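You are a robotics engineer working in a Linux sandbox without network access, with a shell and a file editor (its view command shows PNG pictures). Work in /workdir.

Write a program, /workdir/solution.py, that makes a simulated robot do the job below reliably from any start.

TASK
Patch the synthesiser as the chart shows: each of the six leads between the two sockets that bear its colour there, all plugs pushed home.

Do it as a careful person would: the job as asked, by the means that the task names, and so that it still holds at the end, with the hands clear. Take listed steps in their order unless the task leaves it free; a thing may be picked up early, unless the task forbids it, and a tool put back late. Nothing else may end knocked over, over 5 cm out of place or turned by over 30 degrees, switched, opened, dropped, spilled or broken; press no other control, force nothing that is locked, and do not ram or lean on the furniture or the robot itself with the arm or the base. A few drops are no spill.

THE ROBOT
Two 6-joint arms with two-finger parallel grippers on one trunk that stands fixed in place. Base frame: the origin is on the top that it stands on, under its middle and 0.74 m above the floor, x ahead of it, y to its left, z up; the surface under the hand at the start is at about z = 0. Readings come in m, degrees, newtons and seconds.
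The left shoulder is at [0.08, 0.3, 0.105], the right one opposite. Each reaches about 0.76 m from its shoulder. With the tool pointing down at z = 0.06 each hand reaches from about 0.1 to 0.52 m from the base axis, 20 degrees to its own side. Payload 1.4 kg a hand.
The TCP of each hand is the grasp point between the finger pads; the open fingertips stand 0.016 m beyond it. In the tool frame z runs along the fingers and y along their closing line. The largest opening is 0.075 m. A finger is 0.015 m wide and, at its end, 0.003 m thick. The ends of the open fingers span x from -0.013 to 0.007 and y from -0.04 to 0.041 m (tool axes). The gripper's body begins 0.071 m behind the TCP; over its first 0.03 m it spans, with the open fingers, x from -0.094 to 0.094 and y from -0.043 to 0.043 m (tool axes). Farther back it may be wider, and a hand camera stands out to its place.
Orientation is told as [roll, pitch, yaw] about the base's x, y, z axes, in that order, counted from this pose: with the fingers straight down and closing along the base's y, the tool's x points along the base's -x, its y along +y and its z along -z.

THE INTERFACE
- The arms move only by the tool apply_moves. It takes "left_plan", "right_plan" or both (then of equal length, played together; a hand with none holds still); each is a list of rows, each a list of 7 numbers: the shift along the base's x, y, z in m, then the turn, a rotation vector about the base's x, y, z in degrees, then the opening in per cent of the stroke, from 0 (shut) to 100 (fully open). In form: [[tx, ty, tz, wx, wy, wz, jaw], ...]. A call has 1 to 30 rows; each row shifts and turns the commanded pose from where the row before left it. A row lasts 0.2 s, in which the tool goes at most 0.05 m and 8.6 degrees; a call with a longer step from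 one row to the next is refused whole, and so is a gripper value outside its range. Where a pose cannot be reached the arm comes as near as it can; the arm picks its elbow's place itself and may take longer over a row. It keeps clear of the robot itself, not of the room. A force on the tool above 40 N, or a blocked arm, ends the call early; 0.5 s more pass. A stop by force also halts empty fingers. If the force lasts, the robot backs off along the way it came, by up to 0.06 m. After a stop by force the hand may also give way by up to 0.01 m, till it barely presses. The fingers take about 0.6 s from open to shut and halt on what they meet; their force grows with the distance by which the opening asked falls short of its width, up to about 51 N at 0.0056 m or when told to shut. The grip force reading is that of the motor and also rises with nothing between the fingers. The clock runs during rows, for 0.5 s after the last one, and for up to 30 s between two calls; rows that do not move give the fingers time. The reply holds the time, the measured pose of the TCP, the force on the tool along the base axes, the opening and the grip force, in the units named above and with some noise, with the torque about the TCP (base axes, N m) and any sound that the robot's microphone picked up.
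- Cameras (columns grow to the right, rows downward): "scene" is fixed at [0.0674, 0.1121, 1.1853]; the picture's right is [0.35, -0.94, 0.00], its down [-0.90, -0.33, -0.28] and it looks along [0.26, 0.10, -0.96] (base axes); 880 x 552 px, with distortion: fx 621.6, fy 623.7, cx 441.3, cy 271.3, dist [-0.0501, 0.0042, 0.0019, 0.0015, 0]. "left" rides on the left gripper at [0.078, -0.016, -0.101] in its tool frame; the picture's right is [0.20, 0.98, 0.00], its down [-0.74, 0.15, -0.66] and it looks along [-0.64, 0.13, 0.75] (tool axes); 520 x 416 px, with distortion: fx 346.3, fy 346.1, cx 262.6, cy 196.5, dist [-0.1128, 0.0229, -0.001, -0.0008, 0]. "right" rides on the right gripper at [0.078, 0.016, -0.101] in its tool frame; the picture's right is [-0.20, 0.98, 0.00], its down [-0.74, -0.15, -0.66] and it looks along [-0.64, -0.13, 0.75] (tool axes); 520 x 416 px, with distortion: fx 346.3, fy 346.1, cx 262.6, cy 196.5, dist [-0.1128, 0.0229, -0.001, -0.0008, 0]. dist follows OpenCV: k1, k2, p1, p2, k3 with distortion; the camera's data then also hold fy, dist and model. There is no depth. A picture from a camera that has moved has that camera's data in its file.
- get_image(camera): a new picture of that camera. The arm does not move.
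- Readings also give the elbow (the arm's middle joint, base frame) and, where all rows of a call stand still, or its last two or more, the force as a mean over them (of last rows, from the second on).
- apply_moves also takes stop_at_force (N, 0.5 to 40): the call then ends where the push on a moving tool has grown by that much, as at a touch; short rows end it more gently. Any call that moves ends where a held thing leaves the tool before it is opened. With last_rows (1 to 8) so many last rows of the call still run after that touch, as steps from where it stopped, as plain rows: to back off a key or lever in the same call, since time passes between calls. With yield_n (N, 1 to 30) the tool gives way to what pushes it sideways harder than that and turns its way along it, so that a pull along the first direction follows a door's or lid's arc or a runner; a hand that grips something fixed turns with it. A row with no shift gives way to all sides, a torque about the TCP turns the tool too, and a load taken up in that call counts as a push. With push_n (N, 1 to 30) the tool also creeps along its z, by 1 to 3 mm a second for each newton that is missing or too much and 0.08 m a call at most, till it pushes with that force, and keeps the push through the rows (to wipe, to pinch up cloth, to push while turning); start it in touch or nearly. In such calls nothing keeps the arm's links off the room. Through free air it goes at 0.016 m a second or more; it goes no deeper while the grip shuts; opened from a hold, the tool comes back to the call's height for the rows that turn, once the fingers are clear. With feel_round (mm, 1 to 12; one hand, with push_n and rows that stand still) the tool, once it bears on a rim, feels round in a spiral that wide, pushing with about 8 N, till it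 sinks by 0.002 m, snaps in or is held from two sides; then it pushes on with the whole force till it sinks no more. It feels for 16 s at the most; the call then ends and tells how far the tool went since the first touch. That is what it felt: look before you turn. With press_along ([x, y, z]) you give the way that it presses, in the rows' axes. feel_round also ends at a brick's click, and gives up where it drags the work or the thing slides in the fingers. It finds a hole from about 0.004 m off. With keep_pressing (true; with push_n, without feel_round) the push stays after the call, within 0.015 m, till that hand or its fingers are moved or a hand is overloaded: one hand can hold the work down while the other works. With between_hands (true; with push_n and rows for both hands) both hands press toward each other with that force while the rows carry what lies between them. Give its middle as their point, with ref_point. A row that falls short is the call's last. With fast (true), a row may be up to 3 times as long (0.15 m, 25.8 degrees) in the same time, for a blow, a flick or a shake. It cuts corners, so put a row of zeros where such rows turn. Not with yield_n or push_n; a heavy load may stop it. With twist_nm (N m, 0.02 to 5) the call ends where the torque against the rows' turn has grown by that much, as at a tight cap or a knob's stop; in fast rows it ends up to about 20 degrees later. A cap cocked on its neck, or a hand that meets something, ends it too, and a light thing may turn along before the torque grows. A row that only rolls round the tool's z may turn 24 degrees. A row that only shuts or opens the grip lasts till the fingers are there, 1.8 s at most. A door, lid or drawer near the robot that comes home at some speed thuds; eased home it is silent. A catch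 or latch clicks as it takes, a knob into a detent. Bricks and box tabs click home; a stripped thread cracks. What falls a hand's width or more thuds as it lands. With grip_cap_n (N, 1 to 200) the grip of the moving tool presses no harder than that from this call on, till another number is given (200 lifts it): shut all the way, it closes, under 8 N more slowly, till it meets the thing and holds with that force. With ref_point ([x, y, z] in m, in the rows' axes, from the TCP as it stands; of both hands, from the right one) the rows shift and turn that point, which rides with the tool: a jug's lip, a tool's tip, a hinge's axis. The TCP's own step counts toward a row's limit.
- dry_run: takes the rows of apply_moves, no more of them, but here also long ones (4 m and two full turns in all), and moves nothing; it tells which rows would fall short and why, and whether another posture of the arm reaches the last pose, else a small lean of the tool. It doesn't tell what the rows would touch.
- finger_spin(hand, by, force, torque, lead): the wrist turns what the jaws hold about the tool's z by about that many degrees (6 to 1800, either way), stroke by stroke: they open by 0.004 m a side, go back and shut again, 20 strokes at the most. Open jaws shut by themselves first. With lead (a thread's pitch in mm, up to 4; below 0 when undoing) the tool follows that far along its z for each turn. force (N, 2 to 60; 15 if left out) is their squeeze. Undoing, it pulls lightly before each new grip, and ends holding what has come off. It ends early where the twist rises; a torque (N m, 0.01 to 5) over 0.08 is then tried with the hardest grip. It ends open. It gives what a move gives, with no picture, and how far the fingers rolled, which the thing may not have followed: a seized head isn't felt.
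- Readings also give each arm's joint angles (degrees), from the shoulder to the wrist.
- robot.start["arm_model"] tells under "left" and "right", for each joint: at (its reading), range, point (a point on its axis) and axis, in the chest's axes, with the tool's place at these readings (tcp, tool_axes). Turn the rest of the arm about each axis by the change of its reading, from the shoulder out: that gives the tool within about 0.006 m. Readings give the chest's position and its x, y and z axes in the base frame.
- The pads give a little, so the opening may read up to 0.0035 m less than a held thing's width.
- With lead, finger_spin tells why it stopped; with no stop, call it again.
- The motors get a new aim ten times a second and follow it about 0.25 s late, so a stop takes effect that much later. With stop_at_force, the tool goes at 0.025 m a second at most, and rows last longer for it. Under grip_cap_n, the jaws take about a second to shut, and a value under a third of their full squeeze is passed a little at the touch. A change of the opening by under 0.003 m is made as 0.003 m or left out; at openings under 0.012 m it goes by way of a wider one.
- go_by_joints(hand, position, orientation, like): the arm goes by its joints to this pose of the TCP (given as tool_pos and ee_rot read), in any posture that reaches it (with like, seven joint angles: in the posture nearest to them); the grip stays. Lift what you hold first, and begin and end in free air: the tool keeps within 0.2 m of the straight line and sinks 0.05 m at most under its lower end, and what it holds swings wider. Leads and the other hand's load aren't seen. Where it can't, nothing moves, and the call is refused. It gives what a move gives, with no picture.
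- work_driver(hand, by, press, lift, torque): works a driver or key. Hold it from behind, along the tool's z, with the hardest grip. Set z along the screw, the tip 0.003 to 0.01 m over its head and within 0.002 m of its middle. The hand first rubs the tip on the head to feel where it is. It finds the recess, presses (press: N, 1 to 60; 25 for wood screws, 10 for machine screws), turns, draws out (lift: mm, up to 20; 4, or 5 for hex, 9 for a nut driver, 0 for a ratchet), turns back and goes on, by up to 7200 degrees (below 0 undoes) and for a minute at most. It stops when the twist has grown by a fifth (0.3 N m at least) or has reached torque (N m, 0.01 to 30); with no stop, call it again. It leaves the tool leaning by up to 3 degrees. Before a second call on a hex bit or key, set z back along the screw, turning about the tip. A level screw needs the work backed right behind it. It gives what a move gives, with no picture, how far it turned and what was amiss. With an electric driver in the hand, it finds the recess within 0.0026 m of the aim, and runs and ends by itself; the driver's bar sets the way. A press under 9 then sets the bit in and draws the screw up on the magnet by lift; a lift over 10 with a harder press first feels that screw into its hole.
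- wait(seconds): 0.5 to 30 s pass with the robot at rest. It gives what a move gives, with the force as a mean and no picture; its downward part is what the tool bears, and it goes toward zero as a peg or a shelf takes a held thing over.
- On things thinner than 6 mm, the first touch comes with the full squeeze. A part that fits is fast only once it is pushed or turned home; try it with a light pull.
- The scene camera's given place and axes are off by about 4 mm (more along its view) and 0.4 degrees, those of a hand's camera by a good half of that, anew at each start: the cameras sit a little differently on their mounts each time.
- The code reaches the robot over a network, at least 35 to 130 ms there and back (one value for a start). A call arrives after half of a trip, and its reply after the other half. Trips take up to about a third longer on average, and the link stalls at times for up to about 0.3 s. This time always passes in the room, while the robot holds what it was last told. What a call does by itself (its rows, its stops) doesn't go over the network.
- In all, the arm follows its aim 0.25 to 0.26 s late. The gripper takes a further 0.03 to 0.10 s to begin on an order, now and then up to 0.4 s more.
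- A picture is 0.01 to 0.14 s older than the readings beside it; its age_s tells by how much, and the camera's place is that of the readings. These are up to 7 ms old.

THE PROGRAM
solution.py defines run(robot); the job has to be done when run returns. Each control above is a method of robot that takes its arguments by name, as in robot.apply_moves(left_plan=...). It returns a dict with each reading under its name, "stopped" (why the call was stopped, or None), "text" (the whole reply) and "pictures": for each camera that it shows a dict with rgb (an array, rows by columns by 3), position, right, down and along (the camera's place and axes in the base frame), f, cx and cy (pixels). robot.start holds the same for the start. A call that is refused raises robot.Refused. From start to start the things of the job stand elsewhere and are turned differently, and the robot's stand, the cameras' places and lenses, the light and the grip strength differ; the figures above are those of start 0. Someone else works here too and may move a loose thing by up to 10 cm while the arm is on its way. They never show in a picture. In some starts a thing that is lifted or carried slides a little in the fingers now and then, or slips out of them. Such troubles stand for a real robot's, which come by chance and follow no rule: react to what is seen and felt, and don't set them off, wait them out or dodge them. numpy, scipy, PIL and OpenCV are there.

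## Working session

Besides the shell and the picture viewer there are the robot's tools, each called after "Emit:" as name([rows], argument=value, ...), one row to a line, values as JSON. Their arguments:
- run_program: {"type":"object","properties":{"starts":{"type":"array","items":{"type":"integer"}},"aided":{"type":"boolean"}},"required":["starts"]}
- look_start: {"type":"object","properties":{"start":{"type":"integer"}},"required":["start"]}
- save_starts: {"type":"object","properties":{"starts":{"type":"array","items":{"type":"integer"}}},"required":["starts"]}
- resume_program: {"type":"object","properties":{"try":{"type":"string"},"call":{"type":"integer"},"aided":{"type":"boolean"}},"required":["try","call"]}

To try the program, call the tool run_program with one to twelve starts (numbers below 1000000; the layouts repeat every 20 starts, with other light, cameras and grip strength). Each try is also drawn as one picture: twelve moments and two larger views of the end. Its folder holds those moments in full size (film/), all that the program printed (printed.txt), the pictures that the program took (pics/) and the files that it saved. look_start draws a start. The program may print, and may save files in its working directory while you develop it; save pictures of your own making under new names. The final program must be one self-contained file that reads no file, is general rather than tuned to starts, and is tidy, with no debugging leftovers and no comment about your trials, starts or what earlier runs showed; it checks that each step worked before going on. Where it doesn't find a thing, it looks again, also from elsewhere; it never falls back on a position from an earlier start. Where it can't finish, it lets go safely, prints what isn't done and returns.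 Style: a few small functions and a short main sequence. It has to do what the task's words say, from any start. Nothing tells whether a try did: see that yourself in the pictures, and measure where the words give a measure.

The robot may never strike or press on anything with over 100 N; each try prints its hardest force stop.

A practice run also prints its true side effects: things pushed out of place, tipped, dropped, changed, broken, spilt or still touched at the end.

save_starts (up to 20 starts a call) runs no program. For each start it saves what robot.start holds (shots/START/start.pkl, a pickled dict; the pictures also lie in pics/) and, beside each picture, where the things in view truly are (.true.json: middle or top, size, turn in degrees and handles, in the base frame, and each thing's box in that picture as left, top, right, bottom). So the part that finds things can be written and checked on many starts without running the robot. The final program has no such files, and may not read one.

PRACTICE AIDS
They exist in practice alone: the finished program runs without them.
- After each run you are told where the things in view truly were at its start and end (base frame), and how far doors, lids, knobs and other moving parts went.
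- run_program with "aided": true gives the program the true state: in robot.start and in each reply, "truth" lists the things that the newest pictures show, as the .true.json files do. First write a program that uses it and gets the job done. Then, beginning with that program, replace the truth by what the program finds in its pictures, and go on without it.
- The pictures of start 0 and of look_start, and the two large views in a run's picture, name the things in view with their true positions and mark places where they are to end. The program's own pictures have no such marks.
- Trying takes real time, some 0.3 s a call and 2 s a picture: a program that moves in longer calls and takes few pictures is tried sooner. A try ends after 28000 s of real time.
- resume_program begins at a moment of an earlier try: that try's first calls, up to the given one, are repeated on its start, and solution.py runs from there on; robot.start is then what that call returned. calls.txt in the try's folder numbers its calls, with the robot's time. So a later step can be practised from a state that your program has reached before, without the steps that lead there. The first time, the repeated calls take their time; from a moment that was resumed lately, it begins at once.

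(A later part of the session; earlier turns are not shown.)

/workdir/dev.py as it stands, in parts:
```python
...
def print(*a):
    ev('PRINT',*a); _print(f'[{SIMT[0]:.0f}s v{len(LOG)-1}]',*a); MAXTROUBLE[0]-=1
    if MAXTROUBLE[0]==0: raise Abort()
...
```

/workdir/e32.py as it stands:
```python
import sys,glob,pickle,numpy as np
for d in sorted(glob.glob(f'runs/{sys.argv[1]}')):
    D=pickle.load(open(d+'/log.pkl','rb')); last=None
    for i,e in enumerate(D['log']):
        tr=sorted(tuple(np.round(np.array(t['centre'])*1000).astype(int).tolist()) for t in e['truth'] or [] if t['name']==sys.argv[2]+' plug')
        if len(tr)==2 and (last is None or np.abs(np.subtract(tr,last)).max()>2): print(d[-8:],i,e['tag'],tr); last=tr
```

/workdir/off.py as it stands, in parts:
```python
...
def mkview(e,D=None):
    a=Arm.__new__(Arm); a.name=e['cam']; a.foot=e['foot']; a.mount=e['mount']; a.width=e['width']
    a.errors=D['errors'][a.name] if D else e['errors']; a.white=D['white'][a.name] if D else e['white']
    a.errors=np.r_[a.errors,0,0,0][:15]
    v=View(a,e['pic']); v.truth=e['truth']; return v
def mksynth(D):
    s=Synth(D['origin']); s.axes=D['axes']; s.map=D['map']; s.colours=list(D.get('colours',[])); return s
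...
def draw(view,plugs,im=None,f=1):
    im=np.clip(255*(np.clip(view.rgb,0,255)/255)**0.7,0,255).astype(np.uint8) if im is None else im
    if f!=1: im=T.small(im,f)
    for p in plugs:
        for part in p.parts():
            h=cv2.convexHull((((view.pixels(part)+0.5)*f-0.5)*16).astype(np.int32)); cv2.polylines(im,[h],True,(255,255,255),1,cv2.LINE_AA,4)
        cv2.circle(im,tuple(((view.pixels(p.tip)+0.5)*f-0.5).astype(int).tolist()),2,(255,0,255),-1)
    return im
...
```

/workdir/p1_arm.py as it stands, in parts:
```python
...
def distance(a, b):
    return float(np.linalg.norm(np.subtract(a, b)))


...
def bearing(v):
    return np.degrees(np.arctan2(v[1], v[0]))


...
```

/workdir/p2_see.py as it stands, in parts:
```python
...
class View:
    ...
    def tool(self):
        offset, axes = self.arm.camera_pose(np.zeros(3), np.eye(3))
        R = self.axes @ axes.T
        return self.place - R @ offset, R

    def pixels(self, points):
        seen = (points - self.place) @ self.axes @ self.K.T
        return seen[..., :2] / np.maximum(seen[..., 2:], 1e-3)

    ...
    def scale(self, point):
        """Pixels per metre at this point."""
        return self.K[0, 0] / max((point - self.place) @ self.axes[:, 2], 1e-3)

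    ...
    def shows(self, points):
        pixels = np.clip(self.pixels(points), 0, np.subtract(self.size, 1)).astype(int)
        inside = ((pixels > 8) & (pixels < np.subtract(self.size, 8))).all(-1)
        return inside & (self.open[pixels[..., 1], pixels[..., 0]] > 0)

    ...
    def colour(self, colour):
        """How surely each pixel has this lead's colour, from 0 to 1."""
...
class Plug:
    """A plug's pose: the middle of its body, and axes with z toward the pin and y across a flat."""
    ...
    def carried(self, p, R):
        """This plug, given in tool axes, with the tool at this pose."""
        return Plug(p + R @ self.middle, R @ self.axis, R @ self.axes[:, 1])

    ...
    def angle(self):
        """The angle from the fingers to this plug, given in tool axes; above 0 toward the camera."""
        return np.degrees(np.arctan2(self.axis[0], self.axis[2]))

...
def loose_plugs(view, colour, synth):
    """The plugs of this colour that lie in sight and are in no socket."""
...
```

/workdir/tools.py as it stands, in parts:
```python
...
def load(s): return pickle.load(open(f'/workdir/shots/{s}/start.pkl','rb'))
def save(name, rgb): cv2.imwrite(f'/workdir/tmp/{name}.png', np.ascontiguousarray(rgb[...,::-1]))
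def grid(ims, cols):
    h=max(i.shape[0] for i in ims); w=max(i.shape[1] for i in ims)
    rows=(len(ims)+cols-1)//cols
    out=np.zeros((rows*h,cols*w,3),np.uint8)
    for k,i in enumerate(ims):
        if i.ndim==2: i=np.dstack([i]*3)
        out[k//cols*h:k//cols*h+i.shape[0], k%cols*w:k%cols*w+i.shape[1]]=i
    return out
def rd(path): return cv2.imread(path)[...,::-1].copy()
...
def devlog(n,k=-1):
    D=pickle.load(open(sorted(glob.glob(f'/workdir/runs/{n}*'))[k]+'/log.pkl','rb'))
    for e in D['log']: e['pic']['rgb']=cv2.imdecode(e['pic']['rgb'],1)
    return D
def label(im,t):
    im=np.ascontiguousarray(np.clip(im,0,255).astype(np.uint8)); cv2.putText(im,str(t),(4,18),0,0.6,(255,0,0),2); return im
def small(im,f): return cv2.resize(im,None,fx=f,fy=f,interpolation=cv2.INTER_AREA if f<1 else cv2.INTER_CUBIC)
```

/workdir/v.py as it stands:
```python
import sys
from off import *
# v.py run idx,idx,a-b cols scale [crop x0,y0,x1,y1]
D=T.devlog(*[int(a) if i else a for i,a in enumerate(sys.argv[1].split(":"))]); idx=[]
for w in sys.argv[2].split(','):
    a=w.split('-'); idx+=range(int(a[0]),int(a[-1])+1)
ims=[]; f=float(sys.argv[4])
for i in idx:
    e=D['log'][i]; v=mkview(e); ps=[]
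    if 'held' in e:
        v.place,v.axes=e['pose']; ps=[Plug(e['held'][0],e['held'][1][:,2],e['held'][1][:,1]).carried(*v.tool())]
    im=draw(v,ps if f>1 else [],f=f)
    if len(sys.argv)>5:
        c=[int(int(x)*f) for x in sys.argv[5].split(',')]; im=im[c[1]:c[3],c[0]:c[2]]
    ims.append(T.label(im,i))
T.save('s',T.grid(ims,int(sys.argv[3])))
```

```bash
cd /workdir && for c in green orange yellow; do echo $c; python3 e32.py '044*' $c | awk '{k=$1; n[k]++; if(n[k]<=4) print}' | cut -c1-120; done; python3 v.py 044_start1:0 153-161 5 0.68 && cp tmp/s.png tmp/a.png;  python3 v.py 044_start7 40-47 4 0.85 && cp tmp/s.png tmp/b.png
```

```text
green
4_start0 0 look_at<survey [(230, 506, 15), (230, 541, 15)]
4_start0 190 close_look<seize [(244, 152, 220), (359, 455, 48)]
4_start0 194 close_look<seize [(248, 147, 216), (359, 451, 60)]
4_start0 195 close_look<seize [(248, 147, 216), (364, 432, 74)]
4_start1 0 look_at<survey [(195, 364, 15), (196, 399, 15)]
4_start1 52 close_look<seize [(195, 364, 15), (196, 394, 15)]
4_start1 206 look_at<find [(195, 363, 15), (196, 397, 15)]
4_start1 210 close_look<seize [(193, 154, 221), (194, 334, 21)]
_start14 0 look_at<survey [(216, 443, 15), (217, 408, 15)]
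_start14 121 hover<push_home [(217, 408, 15), (217, 441, 15)]
_start14 176 close_look<seize [(193, 152, 219), (239, 363, 21)]
_start14 178 close_look<seize [(197, 149, 220), (235, 360, 26)]
4_start3 0 look_at<survey [(203, 363, 15), (203, 397, 15)]
4_start3 170 close_look<seize [(193, 149, 219), (218, 362, 22)]
4_start3 172 close_look<seize [(195, 144, 222), (220, 342, 26)]
4_start3 173 close_look<seize [(194, 144, 222), (233, 303, 26)]
4_start5 0 look_at<survey [(228, 413, 15), (229, 448, 15)]
4_start7 0 look_at<survey [(230, 348, 15), (231, 313, 15)]
4_start7 46 look_at<find [(235, 282, 15), (235, 295, 15)]
4_start7 82 sight_tip<push_home [(234, 296, 15), (235, 282, 15)]
4_start7 101 hover<push_home [(235, 282, 15), (235, 296, 15)]
orange
_start14 10 look_at<survey [(221, -17, 15), (222, -52, 15)]
_start14 130 close_look<seize [(216, -64, 21), (246, -48, 220)]
_start14 131 close_look<seize [(225, -46, 24), (246, -48, 219)]
_start14 157 look_at<find [(337, -181, 10), (371, 72, 72)]
4_start3 1 look_at<survey [(203, -97, 15), (203, -63, 15)]
4_start3 140 close_look<seize [(213, -95, 21), (244, -54, 224)]
4_start3 152 close_look<seize [(306, -228, 10), (353, 25, 72)]
yellow
4_start0 0 look_at<survey [(229, 576, 15), (229, 611, 15)]
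4_start0 63 close_look<seize [(292, 249, 220), (361, 477, 27)]
4_start0 65 close_look<seize [(300, 245, 218), (362, 474, 28)]
4_start0 66 close_look<seize [(300, 245, 217), (365, 471, 28)]
4_start1 15 look_at<survey [(196, 434, 15), (197, 469, 15)]
4_start1 52 close_look<seize [(203, 415, 18), (243, 204, 172)]
4_start1 54 close_look<seize [(213, 408, 21), (245, 199, 172)]
4_start1 55 close_look<seize [(219, 403, 21), (245, 199, 172)]
_start14 0 look_at<survey [(215, 513, 15), (216, 478, 15)]
_start14 53 close_look<seize [(243, 200, 219), (244, 445, 23)]
_start14 55 close_look<seize [(242, 445, 24), (245, 198, 215)]
_start14 56 close_look<seize [(245, 198, 216), (245, 444, 24)]
4_start3 14 look_at<survey [(203, 433, 15), (203, 467, 15)]
4_start3 53 close_look<seize [(230, 430, 19), (244, 200, 170)]
4_start3 57 hover<push_home [(318, 255, 112), (324, 421, 17)]
4_start3 58 sight_tip<steer [(320, 255, 92), (325, 422, 16)]
4_start5 0 look_at<survey [(229, 483, 15), (229, 518, 15)]
4_start5 45 close_look<seize [(244, 202, 223), (260, 449, 23)]
4_start5 47 close_look<seize [(245, 198, 216), (254, 449, 24)]
4_start5 48 close_look<seize [(246, 198, 216), (261, 443, 26)]
4_start7 0 look_at<survey [(229, 418, 15), (230, 383, 15)]
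4_start7 44 close_look<seize [(229, 370, 18), (244, 203, 173)]
4_start7 46 look_at<find [(177, -8, 17), (241, 320, 22)]
4_start7 50 close_look<seize [(191, 51, 228), (242, 321, 19)]
```

View /workdir/tmp/a.png

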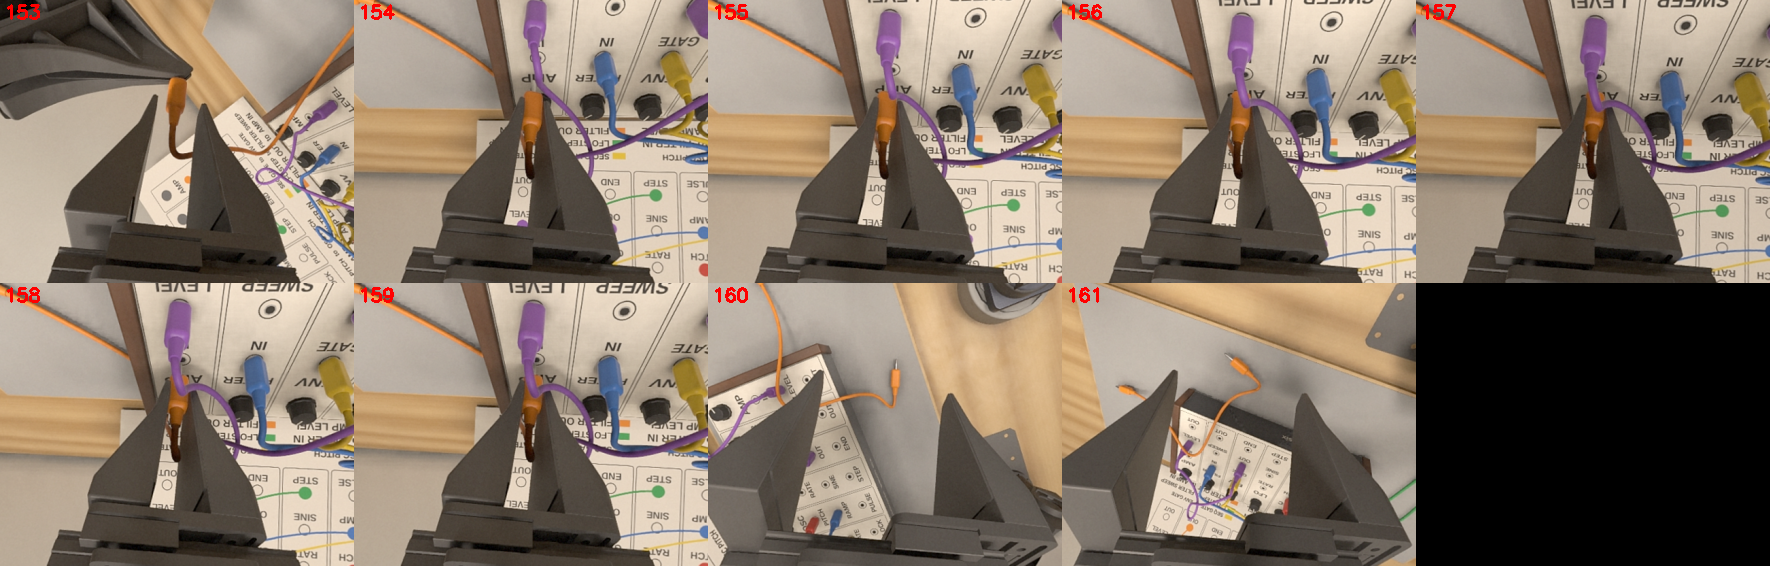

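View /workdir/tmp/b.png

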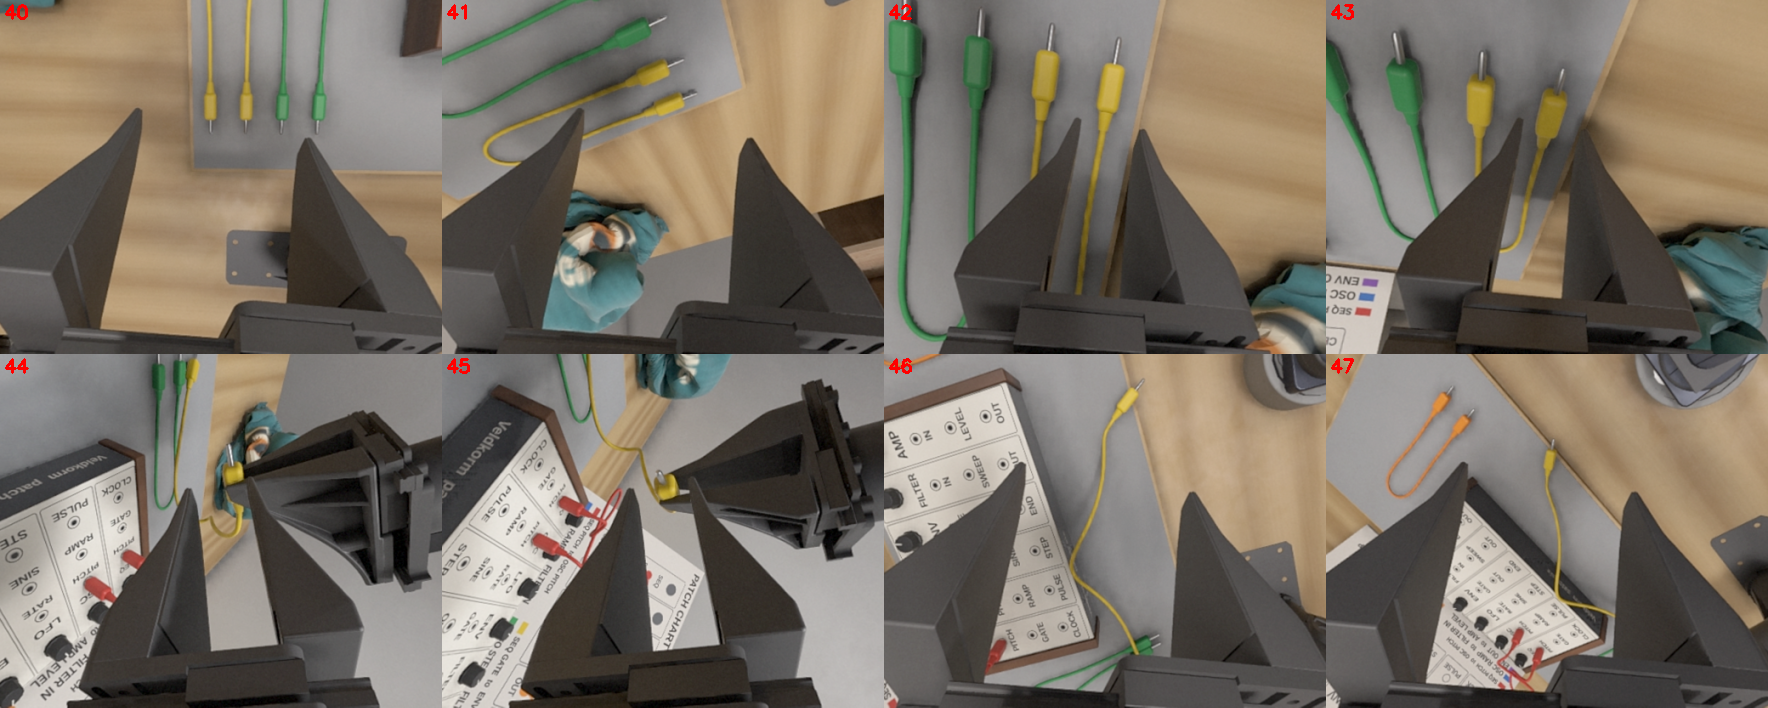

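```bash
cd /workdir && cat > v3.py <<'EOF'
import sys
from off import *
# v3.py half scale run:k:idx ... : crop with outline + colour mask
h=int(sys.argv[1]); f=float(sys.argv[2]); ims=[]; cache={}
for w in sys.argv[3:]:
    run,k,i=w.split(':'); i=int(i)
    D=cache.setdefault((run,k),None) or T.devlog(run,int(k)); cache[run,k]=D
    e=D['log'][i]; v=mkview(e)
    if 'plug' in e: m,ax=e['plug']; ps=[Plug(m,ax[:,2],ax[:,1])]
    else: v.place,v.axes=e['pose']; ps=[Plug(e['held'][0],e['held'][1][:,2],e['held'][1][:,1]).carried(*v.tool())]
    op=cv2.imdecode(e['open'],0)/255 if 'open' in e else v.open
    c=(np.clip(v.pixels(ps[0].middle),h,np.subtract(v.size,h))*f).astype(int); H=int(h*f)
    mk=np.dstack([v.colour(e['colour'])*255]*2+[(1-op)*120]).astype(np.uint8)
    ims.append(np.vstack([T.label(im[c[1]-H:c[1]+H,c[0]-H:c[0]+H],w[4:]) for im in (draw(v,ps,f=f),draw(v,ps,mk,f=f))]))
T.save('s',T.grid(ims,6))
EOF
python3 v3.py 40 3.5 044_start7:0:44 044_start7:0:45 044_start7:0:28 044_start1:0:53 044_start0:0:209 044_start3:0:54
```

```text
(no output)
```

View /workdir/tmp/s.png

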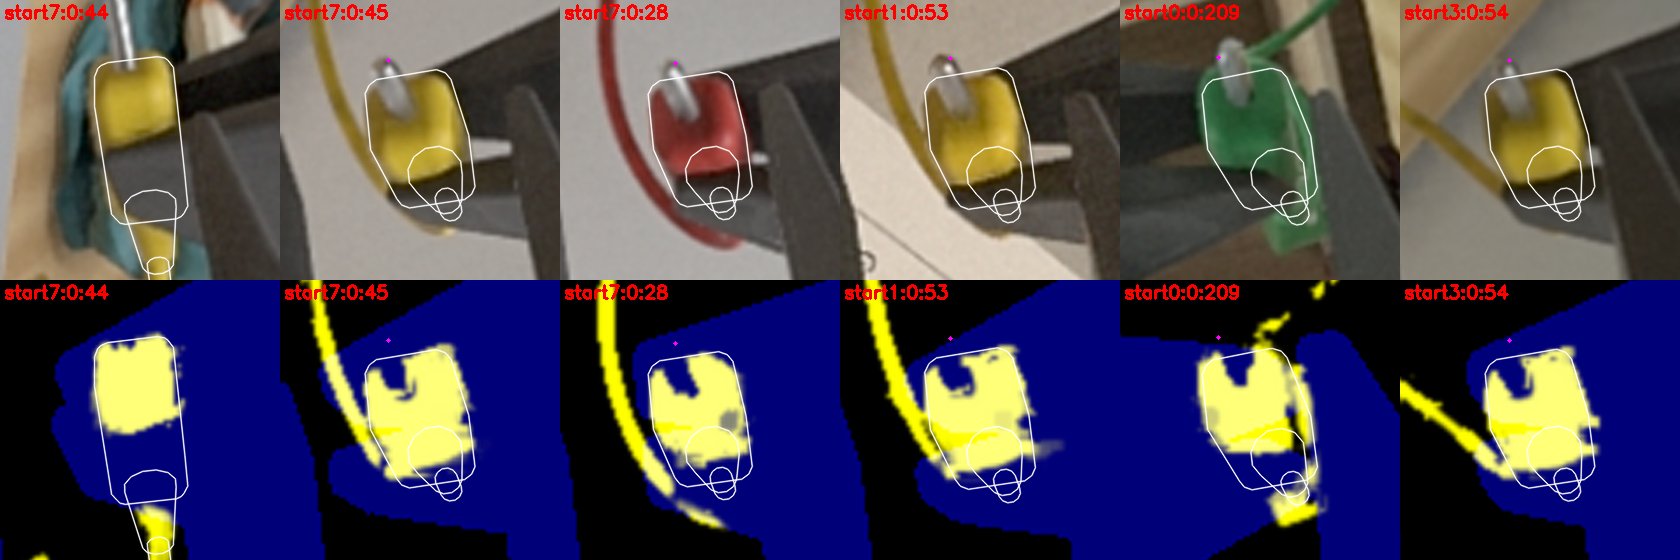

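```bash
cd /workdir; sed -n '/c770 .*start/,$p' runs/044_start5/ev.txt | cut -c1-200 | head -8; sed -n '/c772 .*start/,$p' runs/044_start3/ev.txt | cut -c1-230; python3 v.py 044_start5 195-197 3 0.68 && cp tmp/s.png tmp/a.png;  python3 v.py 044_start3 204-212,216-221 5 0.68 && cp tmp/s.png tmp/b.png; python3 -c "
import tools as T,numpy as np
T.save('s',T.grid([T.rd('tmp/b.png'),T.rd('tmp/a.png')],1)[:1135])"
```

```text
1570/2849 c770 v194 ----- start orange
1577/2857 c774 v196 loose_plugs orange [421.  73.  67.] h-35 d-0
1586/2865 c777 v197 fit_loose_plug [419.  75.  67.] h-34 d-2 m-0.00
1586/2866 c777 v197 best_ferry inf
1586/2866 c777 v197 PRINT Lead between sockets (5, 0) and (4, 2): neither hand can get at the plug.
1598/2884 c781 v197 grip left w0.011
1601/2893 c782 v197   ! None ['heard: pop']
1601/2893 c782 v197 rock -14 -9.9: 3.8/-2 True
1572/2826 c772 v203 ----- start green
1579/2832 c774 v204 loose_plugs green [236.  45.  26.] h25 d37
1585/2837 c776 v205 fit_loose_plug [235.  45.  28.] h24 d36 m0.87
1590/2842 c779 v206 refit lL d[ 0.1 -0.9 -0.7] t4 m0.91 [234.  44.  28.] h28 d33 err[-3. -0. -0.] T52/207 q[-75  -8  39  39  16  66]
1594/2850 c781 v207 refit lL d[-0.  -3.3 -0.3] t10 m0.92 [236.  41.  28.] h40 d33 err[-9.  2. -1.] T69/221 q[-73  13  18  60  12  83]
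1599/2862 c784 v207 grip left w0.0
1605/2878 c789 v208 refit lL d[ 1.1  0.  -2.1] t16 m0.87 [234.  39.  28.] h26 d44 err[-0. -2.  1.] T41/210 q[-77   5  24  51  20  54]
1608/2888 c791 v209 refit lL d[ 0.7 -0.1 -1.2] t30 m0.83 [233.  39.  29.] h32 d73 err[-2.  2. -6.] T61/213 q[-67  11  17  61   1  90]
1612/2898 c793 v210 refit lL d[ 24.    2.3 -23.8] t0 m0.00 [206.  25.  45.] h32 d73 err[ 21.   6. -30.] T64/215 q[-49  17  10  72 -28 110]
1612/2898 c793 v210 PRINT Lead between sockets (2, 2) and (4, 1): the plug is not where it should be.
1612/2898 c793 v210 ----- start green
1618/2908 c795 v211 loose_plugs green [240.  63.  30.] h-46 d45
1629/2917 c798 v212 fit_loose_plug [240.  63.  34.] h-45 d41 m0.79
1629/2918 c798 v212 best_ferry inf
1629/2918 c798 v212 PRINT Lead between sockets (2, 2) and (4, 1): neither hand can get at the plug.
1640/2932 c802 v212 grip left w0.0109
1644/2945 c804 v212   ! None ['heard: pop']
1644/2945 c804 v212 rock -14 -9.2: -1.5/-8 13.6/-2 True
1644/2945 c804 v212 unplug (2, 2)
1656/2980 c809 v214 held_plug T1/79/z92 lean15 green [-6.1  0.7 -5.1] a16 m0.86 tip(4, 1)[ 4.   0.5 16.1] tilt0 F1.1
1658/2986 c811 v215 held_plug T1/79/z83 lean15 green [-10.7   1.7  -8.9] a16 m0.00 tip(4, 1)[ 5.9  0.8 11.6] tilt1 F3.3
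1658/2986 c811 v215 PRINT Lead between sockets (4, 1) and (2, 2): the plug is not in the fingers.
1667/3007 c815 v215 ----- start green
1674/3015 c817 v216 loose_plugs green [167.  44.  15.] h31 d-1; [235. -18.  20.] h-9 d22; [293. -86.  15.] h-49 d-1
1679/3019 c819 v217 fit_loose_plug [288. -78.  18.] h-92 d68 m0.00
1687/3025 c822 v218 refit lL d[-3.3 23.3 -8.2] t36 m0.67 [305. -65.  18.] h-83 d9 err[-4. -2.  6.] T90/54 q[-74  47 -31  70  34 -18]
1690/3031 c824 v219 refit lL d[ 1.8 11.4 -6.4] t25 m0.51 [316. -57.  17.] h-108 d16 err[-3.  1.  8.] T83/-32 q[-59  42 -27  67  -2  27]
1694/3038 c826 v220 refit lL d[ 10.2   9.1 -18.6] t8 m0.70 [330. -40.  11.] h-115 d13 err[3. 2. 8.] T87/-21 q[-59  53 -44  83  -1  50]
1696/3045 c828 v221 refit lL d[-1.8  0.2  3.1] t34 m0.71 [329. -43.  12.] h-131 d44 err[-17. -13.  24.] T90/55 q[-56  49 -36  80  -3  61]
1701/3059 c831 v221   ! stopped in row 1 (left hand): the force on the tool passed its limit at 40 N (the readings are from after the stop); the commanded pose is now the measured one ['stopped in row 1 (left hand): the force on t
1701/3059 c831 v221 PRINT Lead between sockets (4, 1) and (2, 2): the left arm stopped short: stopped in row 1 (left hand): the force on the tool passed its limit at 40 N (the readings are from after the stop); the commanded pose 
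```

View /workdir/tmp/s.png

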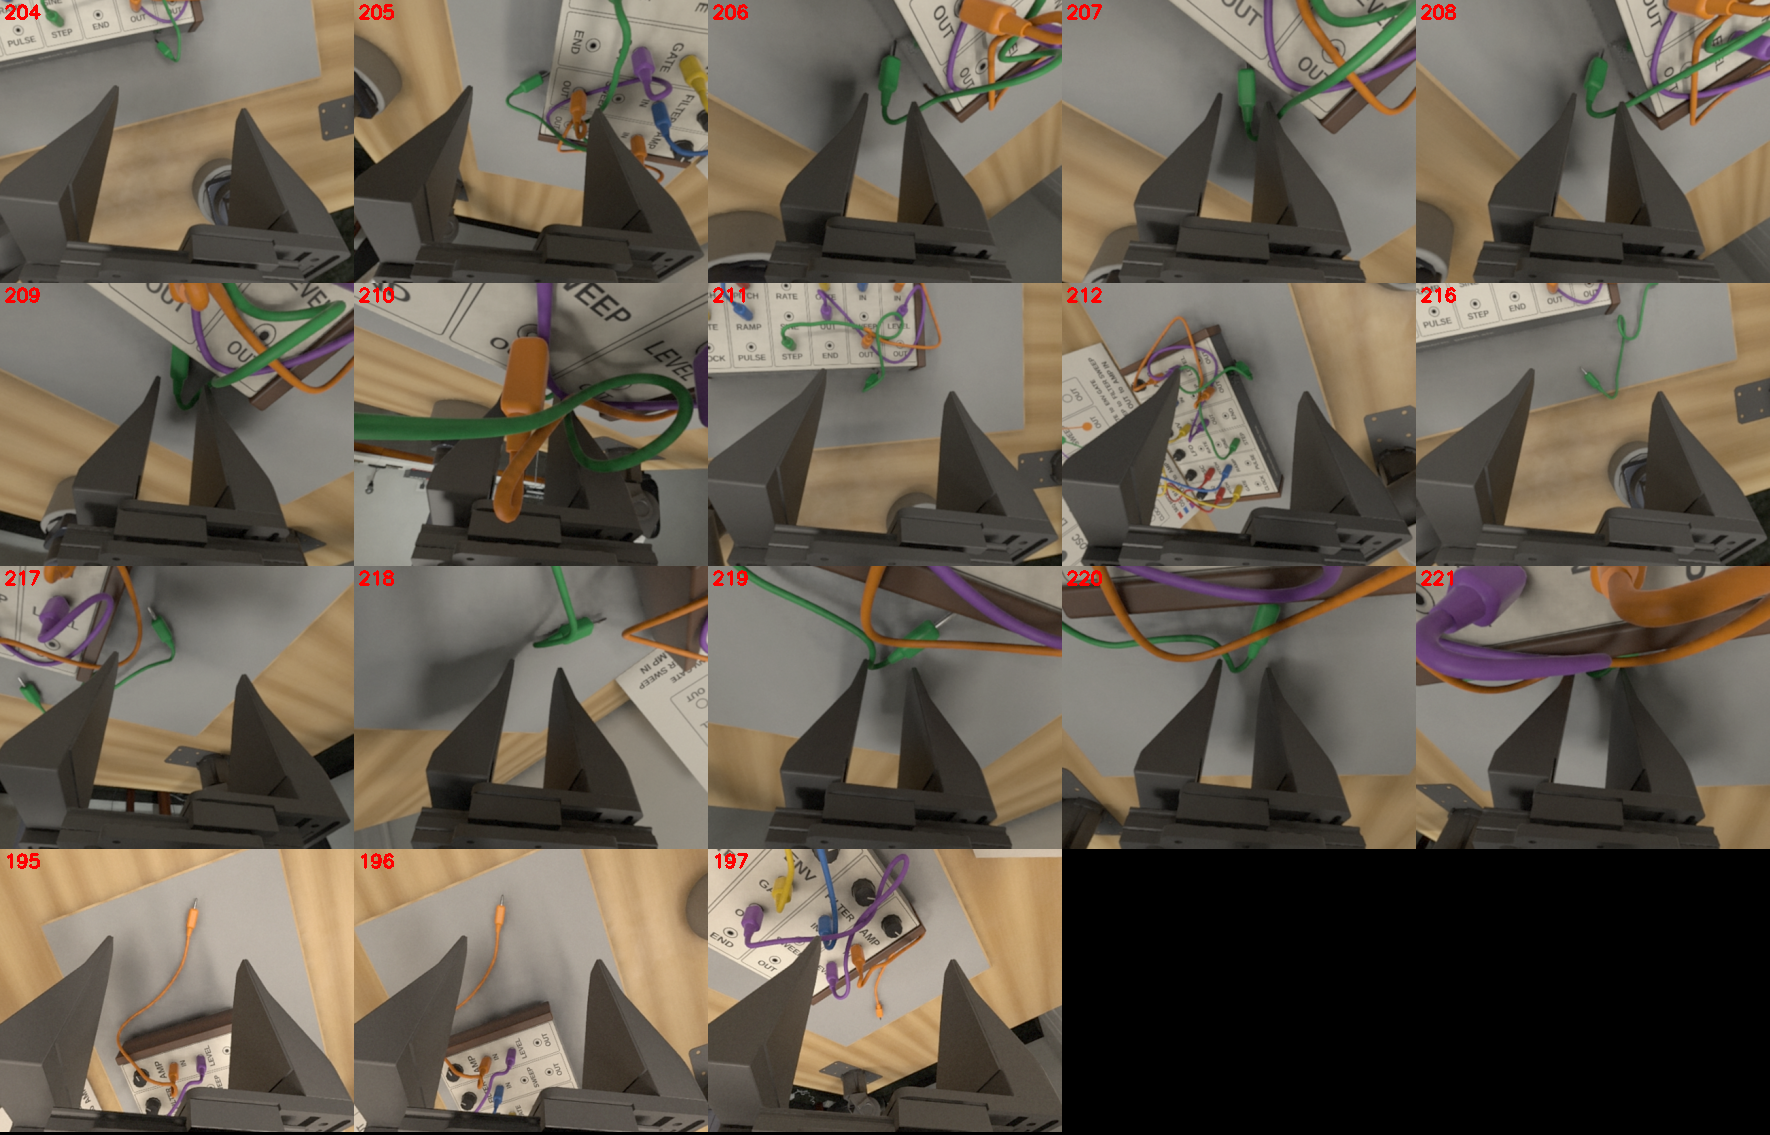

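```bash
cd /workdir && cat > e33.py <<'EOF'
# detector score on find/measure views of logged runs
import sys,glob,pickle,re
from off import *
def cname(c):
    h=np.angle(c,deg=True)%360
    return min({'red':28,'orange':54,'yellow':79,'green':170,'blue':245,'purple':305}.items(),key=lambda kv:abs(kv[1]-h))[0]
bad=[]; n=0
for d in sorted(glob.glob(f'runs/{sys.argv[1]}')):
    D=pickle.load(open(d+'/log.pkl','rb')); s=mksynth(D)
    print(d,[(cname(c),round(abs(c),2),round(np.angle(c,deg=True))) for c in s.colours])
    for i,e in enumerate(D['log']):
        if e['tag'] not in('look_at<find','look_at<measure'): continue
        e['pic']['rgb']=cv2.imdecode(e['pic']['rgb'],1); v=mkview(e); s.plugged=e['plugged']
        for c in s.colours:
            if list(s.plugged.values()).count(c)==2: continue
            tr=[t for t in e['truth'] if t['name']==cname(c)+' plug' and not(t['tilt']<15 and t['centre'][2]>0.065)]
            found=loose_plugs(v,c,s)
            for t in tr:
                p=np.array(t['centre'])
                if not v.shows(p+np.array([[.015,0,0],[-.015,0,0],[0,.015,0],[0,-.015,0]])).all() or distance(p,v.place)>0.5: continue
                n+=1; f=[q for q in found if distance(v.pixels(q.middle),v.pixels(p))/v.scale(p)<0.012]
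                if not f: bad.append((d[5:],i,cname(c),'miss',v,c,p))
                elif abs((bearing(f[0].axis)-t['yaw']-90+180)%360-180)>40 and abs((bearing(f[0].axis)-t['yaw']-90)%360-180)>40 and t['tilt']>70: bad.append((d[5:],i,cname(c),'skew',v,c,p))
            for q in found:
                if not any(distance(v.pixels(q.middle),v.pixels(np.array(t['centre'])))/v.scale(q.middle)<0.012 for t in tr): bad.append((d[5:],i,cname(c),'false',v,c,q.middle))
print(n,len(bad)); ims=[]
for r,i,cn,k,v,c,p in bad:
    print(r,i,cn,k,(p*1000).round(),round(distance(p,v.place),2),end=' | ')
    h=36;f=2.5; cc=(np.clip(v.pixels(p),h,np.subtract(v.size,h))*f).astype(int); H=int(h*f)
    mk=np.dstack([v.colour(c)*255]*2+[(1-v.open)*120]).astype(np.uint8)
    ims.append(np.vstack([T.label(im[cc[1]-H:cc[1]+H,cc[0]-H:cc[0]+H],t) for im,t in ((T.small(np.clip(v.rgb,0,255).astype(np.uint8),f),f'{r[9:]}:{i}'),(T.small(mk,f),k+' '+cn))]))
if ims: T.save('s',T.grid(ims[:30],10))
EOF
time python3 e33.py '044*'
```

```text
runs/044_start0 [('red', 0.49, 32), ('yellow', 0.4, 80), ('blue', 0.38, -108), ('green', 0.33, 164), ('purple', 0.27, -60), ('orange', 0.46, 57)]
runs/044_start1 [('red', 0.49, 32), ('yellow', 0.4, 80), ('blue', 0.39, -108), ('green', 0.32, 164), ('purple', 0.27, -62), ('orange', 0.45, 56)]
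runs/044_start14 [('red', 0.5, 32), ('yellow', 0.4, 80), ('blue', 0.4, -108), ('green', 0.33, 165), ('purple', 0.28, -62), ('orange', 0.46, 56)]
runs/044_start3 [('red', 0.5, 31), ('yellow', 0.41, 80), ('blue', 0.41, -108), ('green', 0.33, 166), ('purple', 0.28, -64), ('orange', 0.46, 56)]
runs/044_start5 [('red', 0.49, 32), ('yellow', 0.41, 80), ('blue', 0.39, -108), ('green', 0.32, 164), ('purple', 0.28, -61), ('orange', 0.46, 57)]
runs/044_start7 [('red', 0.48, 31), ('yellow', 0.39, 80), ('blue', 0.4, -109), ('green', 0.33, 166), ('purple', 0.27, -63), ('orange', 0.44, 56)]
306 147
044_start0 22 purple skew [ 525. -266.    7.] 0.41 | 044_start0 22 purple skew [ 545. -306.    6.] 0.45 | 044_start0 40 red skew [352. 635.  15.] 0.34 | 044_start0 40 yellow miss [229. 611.  15.] 0.34 | 044_start0 40 yellow miss [229. 576.  15.] 0.34 | 044_start0 41 red skew [352. 635.  15.] 0.27 | 044_start0 54 yellow miss [229. 576.  15.] 0.33 | 044_start0 55 orange false [241.  44.  14.] 0.38 | 044_start0 58 orange false [245.  48.  15.] 0.36 | 044_start0 60 green false [308. 504.  15.] 0.28 | 044_start0 101 orange false [241.  79.  23.] 0.33 | 044_start0 101 orange false [240.  45.  15.] 0.34 | 044_start0 117 purple miss [ 536. -236.    8.] 0.33 | 044_start0 118 purple miss [ 524. -248.    6.] 0.27 | 044_start0 118 purple miss [ 536. -236.    8.] 0.28 | 044_start0 122 purple skew [316.   6.  16.] 0.33 | 044_start0 122 orange false [240.  45.  15.] 0.33 | 044_start0 123 purple skew [316.   6.  16.] 0.3 | 044_start0 123 orange false [239.  45.  17.] 0.32 | 044_start0 148 orange false [241.  79.  14.] 0.37 | 044_start0 148 orange false [243.  44.  15.] 0.38 | 044_start0 149 orange false [238.  79.  16.] 0.25 | 044_start0 149 orange false [240.  47.  18.] 0.26 | 044_start0 162 orange false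 [382.  35.  14.] 0.34 | 044_start0 163 orange false [382.  33.  17.] 0.27 | 044_start1 49 green false [270. 357.  16.] 0.22 | 044_start1 49 orange false [-16. 816.   7.] 0.6 | 044_start1 74 purple skew [ 391. -434.    6.] 0.36 | 044_start1 92 orange false [194. -98.  17.] 0.41 | 044_start1 120 orange false [191. -97.  18.] 0.3 | 044_start1 136 orange false [196. -63.  15.] 0.23 | 044_start1 136 orange false [195. -99.  15.] 0.23 | 044_start1 146 orange false [ 192. -100.   14.] 0.34 | 044_start1 146 orange false [193. -65.  14.] 0.34 | 044_start1 147 orange false [193. -68.  15.] 0.25 | 044_start1 147 orange false [ 192. -103.   15.] 0.27 | 044_start1 160 orange false [168.  64.  14.] 0.34 | 044_start1 161 orange false [170.  62.  14.] 0.34 | 044_start1 161 orange false [293. -11.  67.] 0.39 | 044_start1 173 orange false [ 325. -125.   14.] 0.33 | 044_start1 174 orange false [ 326. -127.   15.] 0.27 | 044_start14 17 purple skew [ 422. -386.    6.] 0.41 | 044_start14 32 red skew [347. 486.  18.] 0.34 | 044_start14 33 red skew [347. 486.  18.] 0.27 | 044_start14 33 orange false [389. 692.   6.] 0.41 | 044_start14 50 purple false [-111.  839.    6.] 0.64 | 044_start14 62 yellow false [370. 337.  46.] 0.35 | 044_start14 62 yellow false [366. 337.  26.] 0.37 | 044_start14 63 yellow skew [380. 553.   9.] 0.28 | 044_start14 63 orange false [404. 645.   6.] 0.31 | 044_start14 89 orange miss [221. -17.  15.] 0.34 | 044_start14 89 orange false [222. -55.  14.] 0.34 | 044_start14 90 orange false [224. -54.  17.] 0.22 | 044_start14 113 orange miss [223. -52.  15.] 0.34 | 044_start14 125 orange false [221. -21.  15.] 0.34 | 044_start14 125 orange false [223. -55.  15.] 0.34 | 044_start14 126 orange false [221. -21.  16.] 0.27 | 044_start14 126 orange false [222. -56.  16.] 0.29 | 044_start14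 157 orange false [420.  38.  32.] 0.35 | 044_start14 158 orange false [439.  60.  22.] 0.45 | 044_start14 158 orange false [420.  37.  25.] 0.42 | 044_start3 65 purple false [507. 320.   7.] 0.33 | 044_start3 92 orange false [207. -96.  15.] 0.32 | 044_start3 93 purple false [ 429. -388.    9.] 0.48 | 044_start3 122 purple false [440.   1.  17.] 0.43 | 044_start3 122 orange false [225. -59.  15.] 0.26 | 044_start3 134 orange false [207. -96.  14.] 0.34 | 044_start3 134 orange false [208. -61.  14.] 0.34 | 044_start3 135 orange false [205. -63.  16.] 0.27 | 044_start3 135 orange false [206. -99.  15.] 0.29 | 044_start3 135 orange false [-128. -163.    7.] 0.52 | 044_start3 150 orange false [ 307. -223.   17.] 0.34 | 044_start3 151 orange false [ 302. -222.   17.] 0.27 | 044_start3 194 green false [302. 101.  67.] 0.33 | 044_start3 212 green miss [239.  60.  26.] 0.37 | 044_start3 216 green false [235. -17.  20.] 0.37 | 044_start3 216 green false [293. -87.  15.] 0.42 | 044_start5 27 red skew [340. 501.  15.] 0.32 | 044_start5 27 yellow miss [229. 483.  15.] 0.32 | 044_start5 27 blue false [557. 439.  21.] 0.4 | 044_start5 28 red skew [340. 501.  15.] 0.27 | 044_start5 28 red false [618. 444.  14.] 0.47 | 044_start5 28 blue false [577. 440.  15.] 0.44 | 044_start5 28 purple false [543. 437.  15.] 0.41 | 044_start5 41 purple false [544. 433.   7.] 0.46 | 044_start5 42 purple false [-110.  833.    6.] 0.64 | 044_start5 55 yellow skew [389. 556.  10.] 0.34 | 044_start5 55 yellow false [368. 340.  39.] 0.32 | 044_start5 55 purple false [532. 438.  23.] 0.39 | 044_start5 56 yellow skew [389. 556.  10.] 0.28 | 044_start5 56 purple false [543. 437.  15.] 0.41 | 044_start5 72 purple false [ 400. -330.    6.] 0.25 | 044_start5 100 orange false [230. -49.  15.] 0.32 | 044_start5 100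 orange false [230. -14.  15.] 0.32 | 044_start5 113 purple miss [ 391. -317.    6.] 0.28 | 044_start5 123 purple false [543. 438.  15.] 0.43 | 044_start5 135 orange false [230. -48.  15.] 0.31 | 044_start5 136 orange false [232. -48.  16.] 0.22 | 044_start5 136 orange false [231. -13.  17.] 0.23 | 044_start5 146 orange false [232. -49.  15.] 0.39 | 044_start5 146 orange false [232. -14.  14.] 0.38 | 044_start5 147 orange false [230. -15.  16.] 0.27 | 044_start5 147 orange false [230. -51.  15.] 0.29 | 044_start5 156 orange false [324. 396.  15.] 0.31 | 044_start5 157 orange false [326. 395.  14.] 0.27 | 044_start5 168 orange false [340. 387.  15.] 0.31 | 044_start5 169 orange false [338. 381.  21.] 0.28 | 044_start5 181 orange skew [345. 391.  15.] 0.31 | 044_start5 182 orange skew [345. 391.  15.] 0.29 | 044_start5 182 orange false [511. 298.   8.] 0.35 | 044_start5 196 orange false [421.  73.  67.] 0.35 | 044_start5 197 orange false [297. -97.  18.] 0.43 | 044_start7 14 orange false [ 241. -113.   16.] 0.38 | 044_start7 14 orange false [ 231. -150.   16.] 0.38 | 044_start7 23 red skew [328. 460.   9.] 0.35 | 044_start7 23 green false [246. 312.  15.] 0.35 | 044_start7 24 red skew [328. 460.   9.] 0.26 | 044_start7 46 yellow skew [177.  -8.  17.] 0.34 | 044_start7 47 yellow skew [177.  -8.  17.] 0.37 | 044_start7 47 orange false [ 240. -146.   16.] 0.42 | 044_start7 47 orange false [ 240. -112.   16.] 0.41 | 044_start7 59 orange false [ 241. -147.   17.] 0.34 | 044_start7 60 blue miss [ 531. -397.    6.] 0.47 | 044_start7 60 purple false [ 459. -465.   10.] 0.47 | 044_start7 71 orange false [ 242. -115.   21.] 0.39 | 044_start7 94 purple miss [ 447. -465.    6.] 0.49 | 044_start7 94 orange false [ 239. -112.   16.] 0.22 | 044_start7 94 orange false [ 240. -147.   17.]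 0.22 | 044_start7 120 purple skew [ 325. -275.    9.] 0.35 | 044_start7 121 purple skew [ 325. -275.    9.] 0.28 | 044_start7 137 orange false [ 242. -148.   15.] 0.33 | 044_start7 137 orange false [ 242. -113.   14.] 0.33 | 044_start7 138 orange false [ 240. -112.   16.] 0.27 | 044_start7 138 orange false [ 242. -145.   18.] 0.29 | 044_start7 160 orange false [ 327. -270.   25.] 0.33 | 044_start7 161 orange false [ 328. -280.   15.] 0.26 | 044_start7 171 green miss [235. 282.  15.] 0.28 | 044_start7 172 green miss [234. 296.  15.] 0.26 | 044_start7 172 green miss [235. 282.  15.] 0.27 | 044_start7 184 green miss [231. 303.  15.] 0.26 | 044_start7 184 green miss [235. 287.  15.] 0.25 | 044_start7 186 green miss [231. 303.  15.] 0.26 | 044_start7 186 green miss [235. 287.  15.] 0.25 | 044_start7 188 green miss [231. 303.  15.] 0.25 | 044_start7 188 green miss [235. 287.  15.] 0.24 | 044_start7 190 green miss [231. 303.  15.] 0.26 | 044_start7 190 green miss [235. 287.  15.] 0.25 | 
real	3m4.291s
user	3m13.881s
sys	0m6.061s
```

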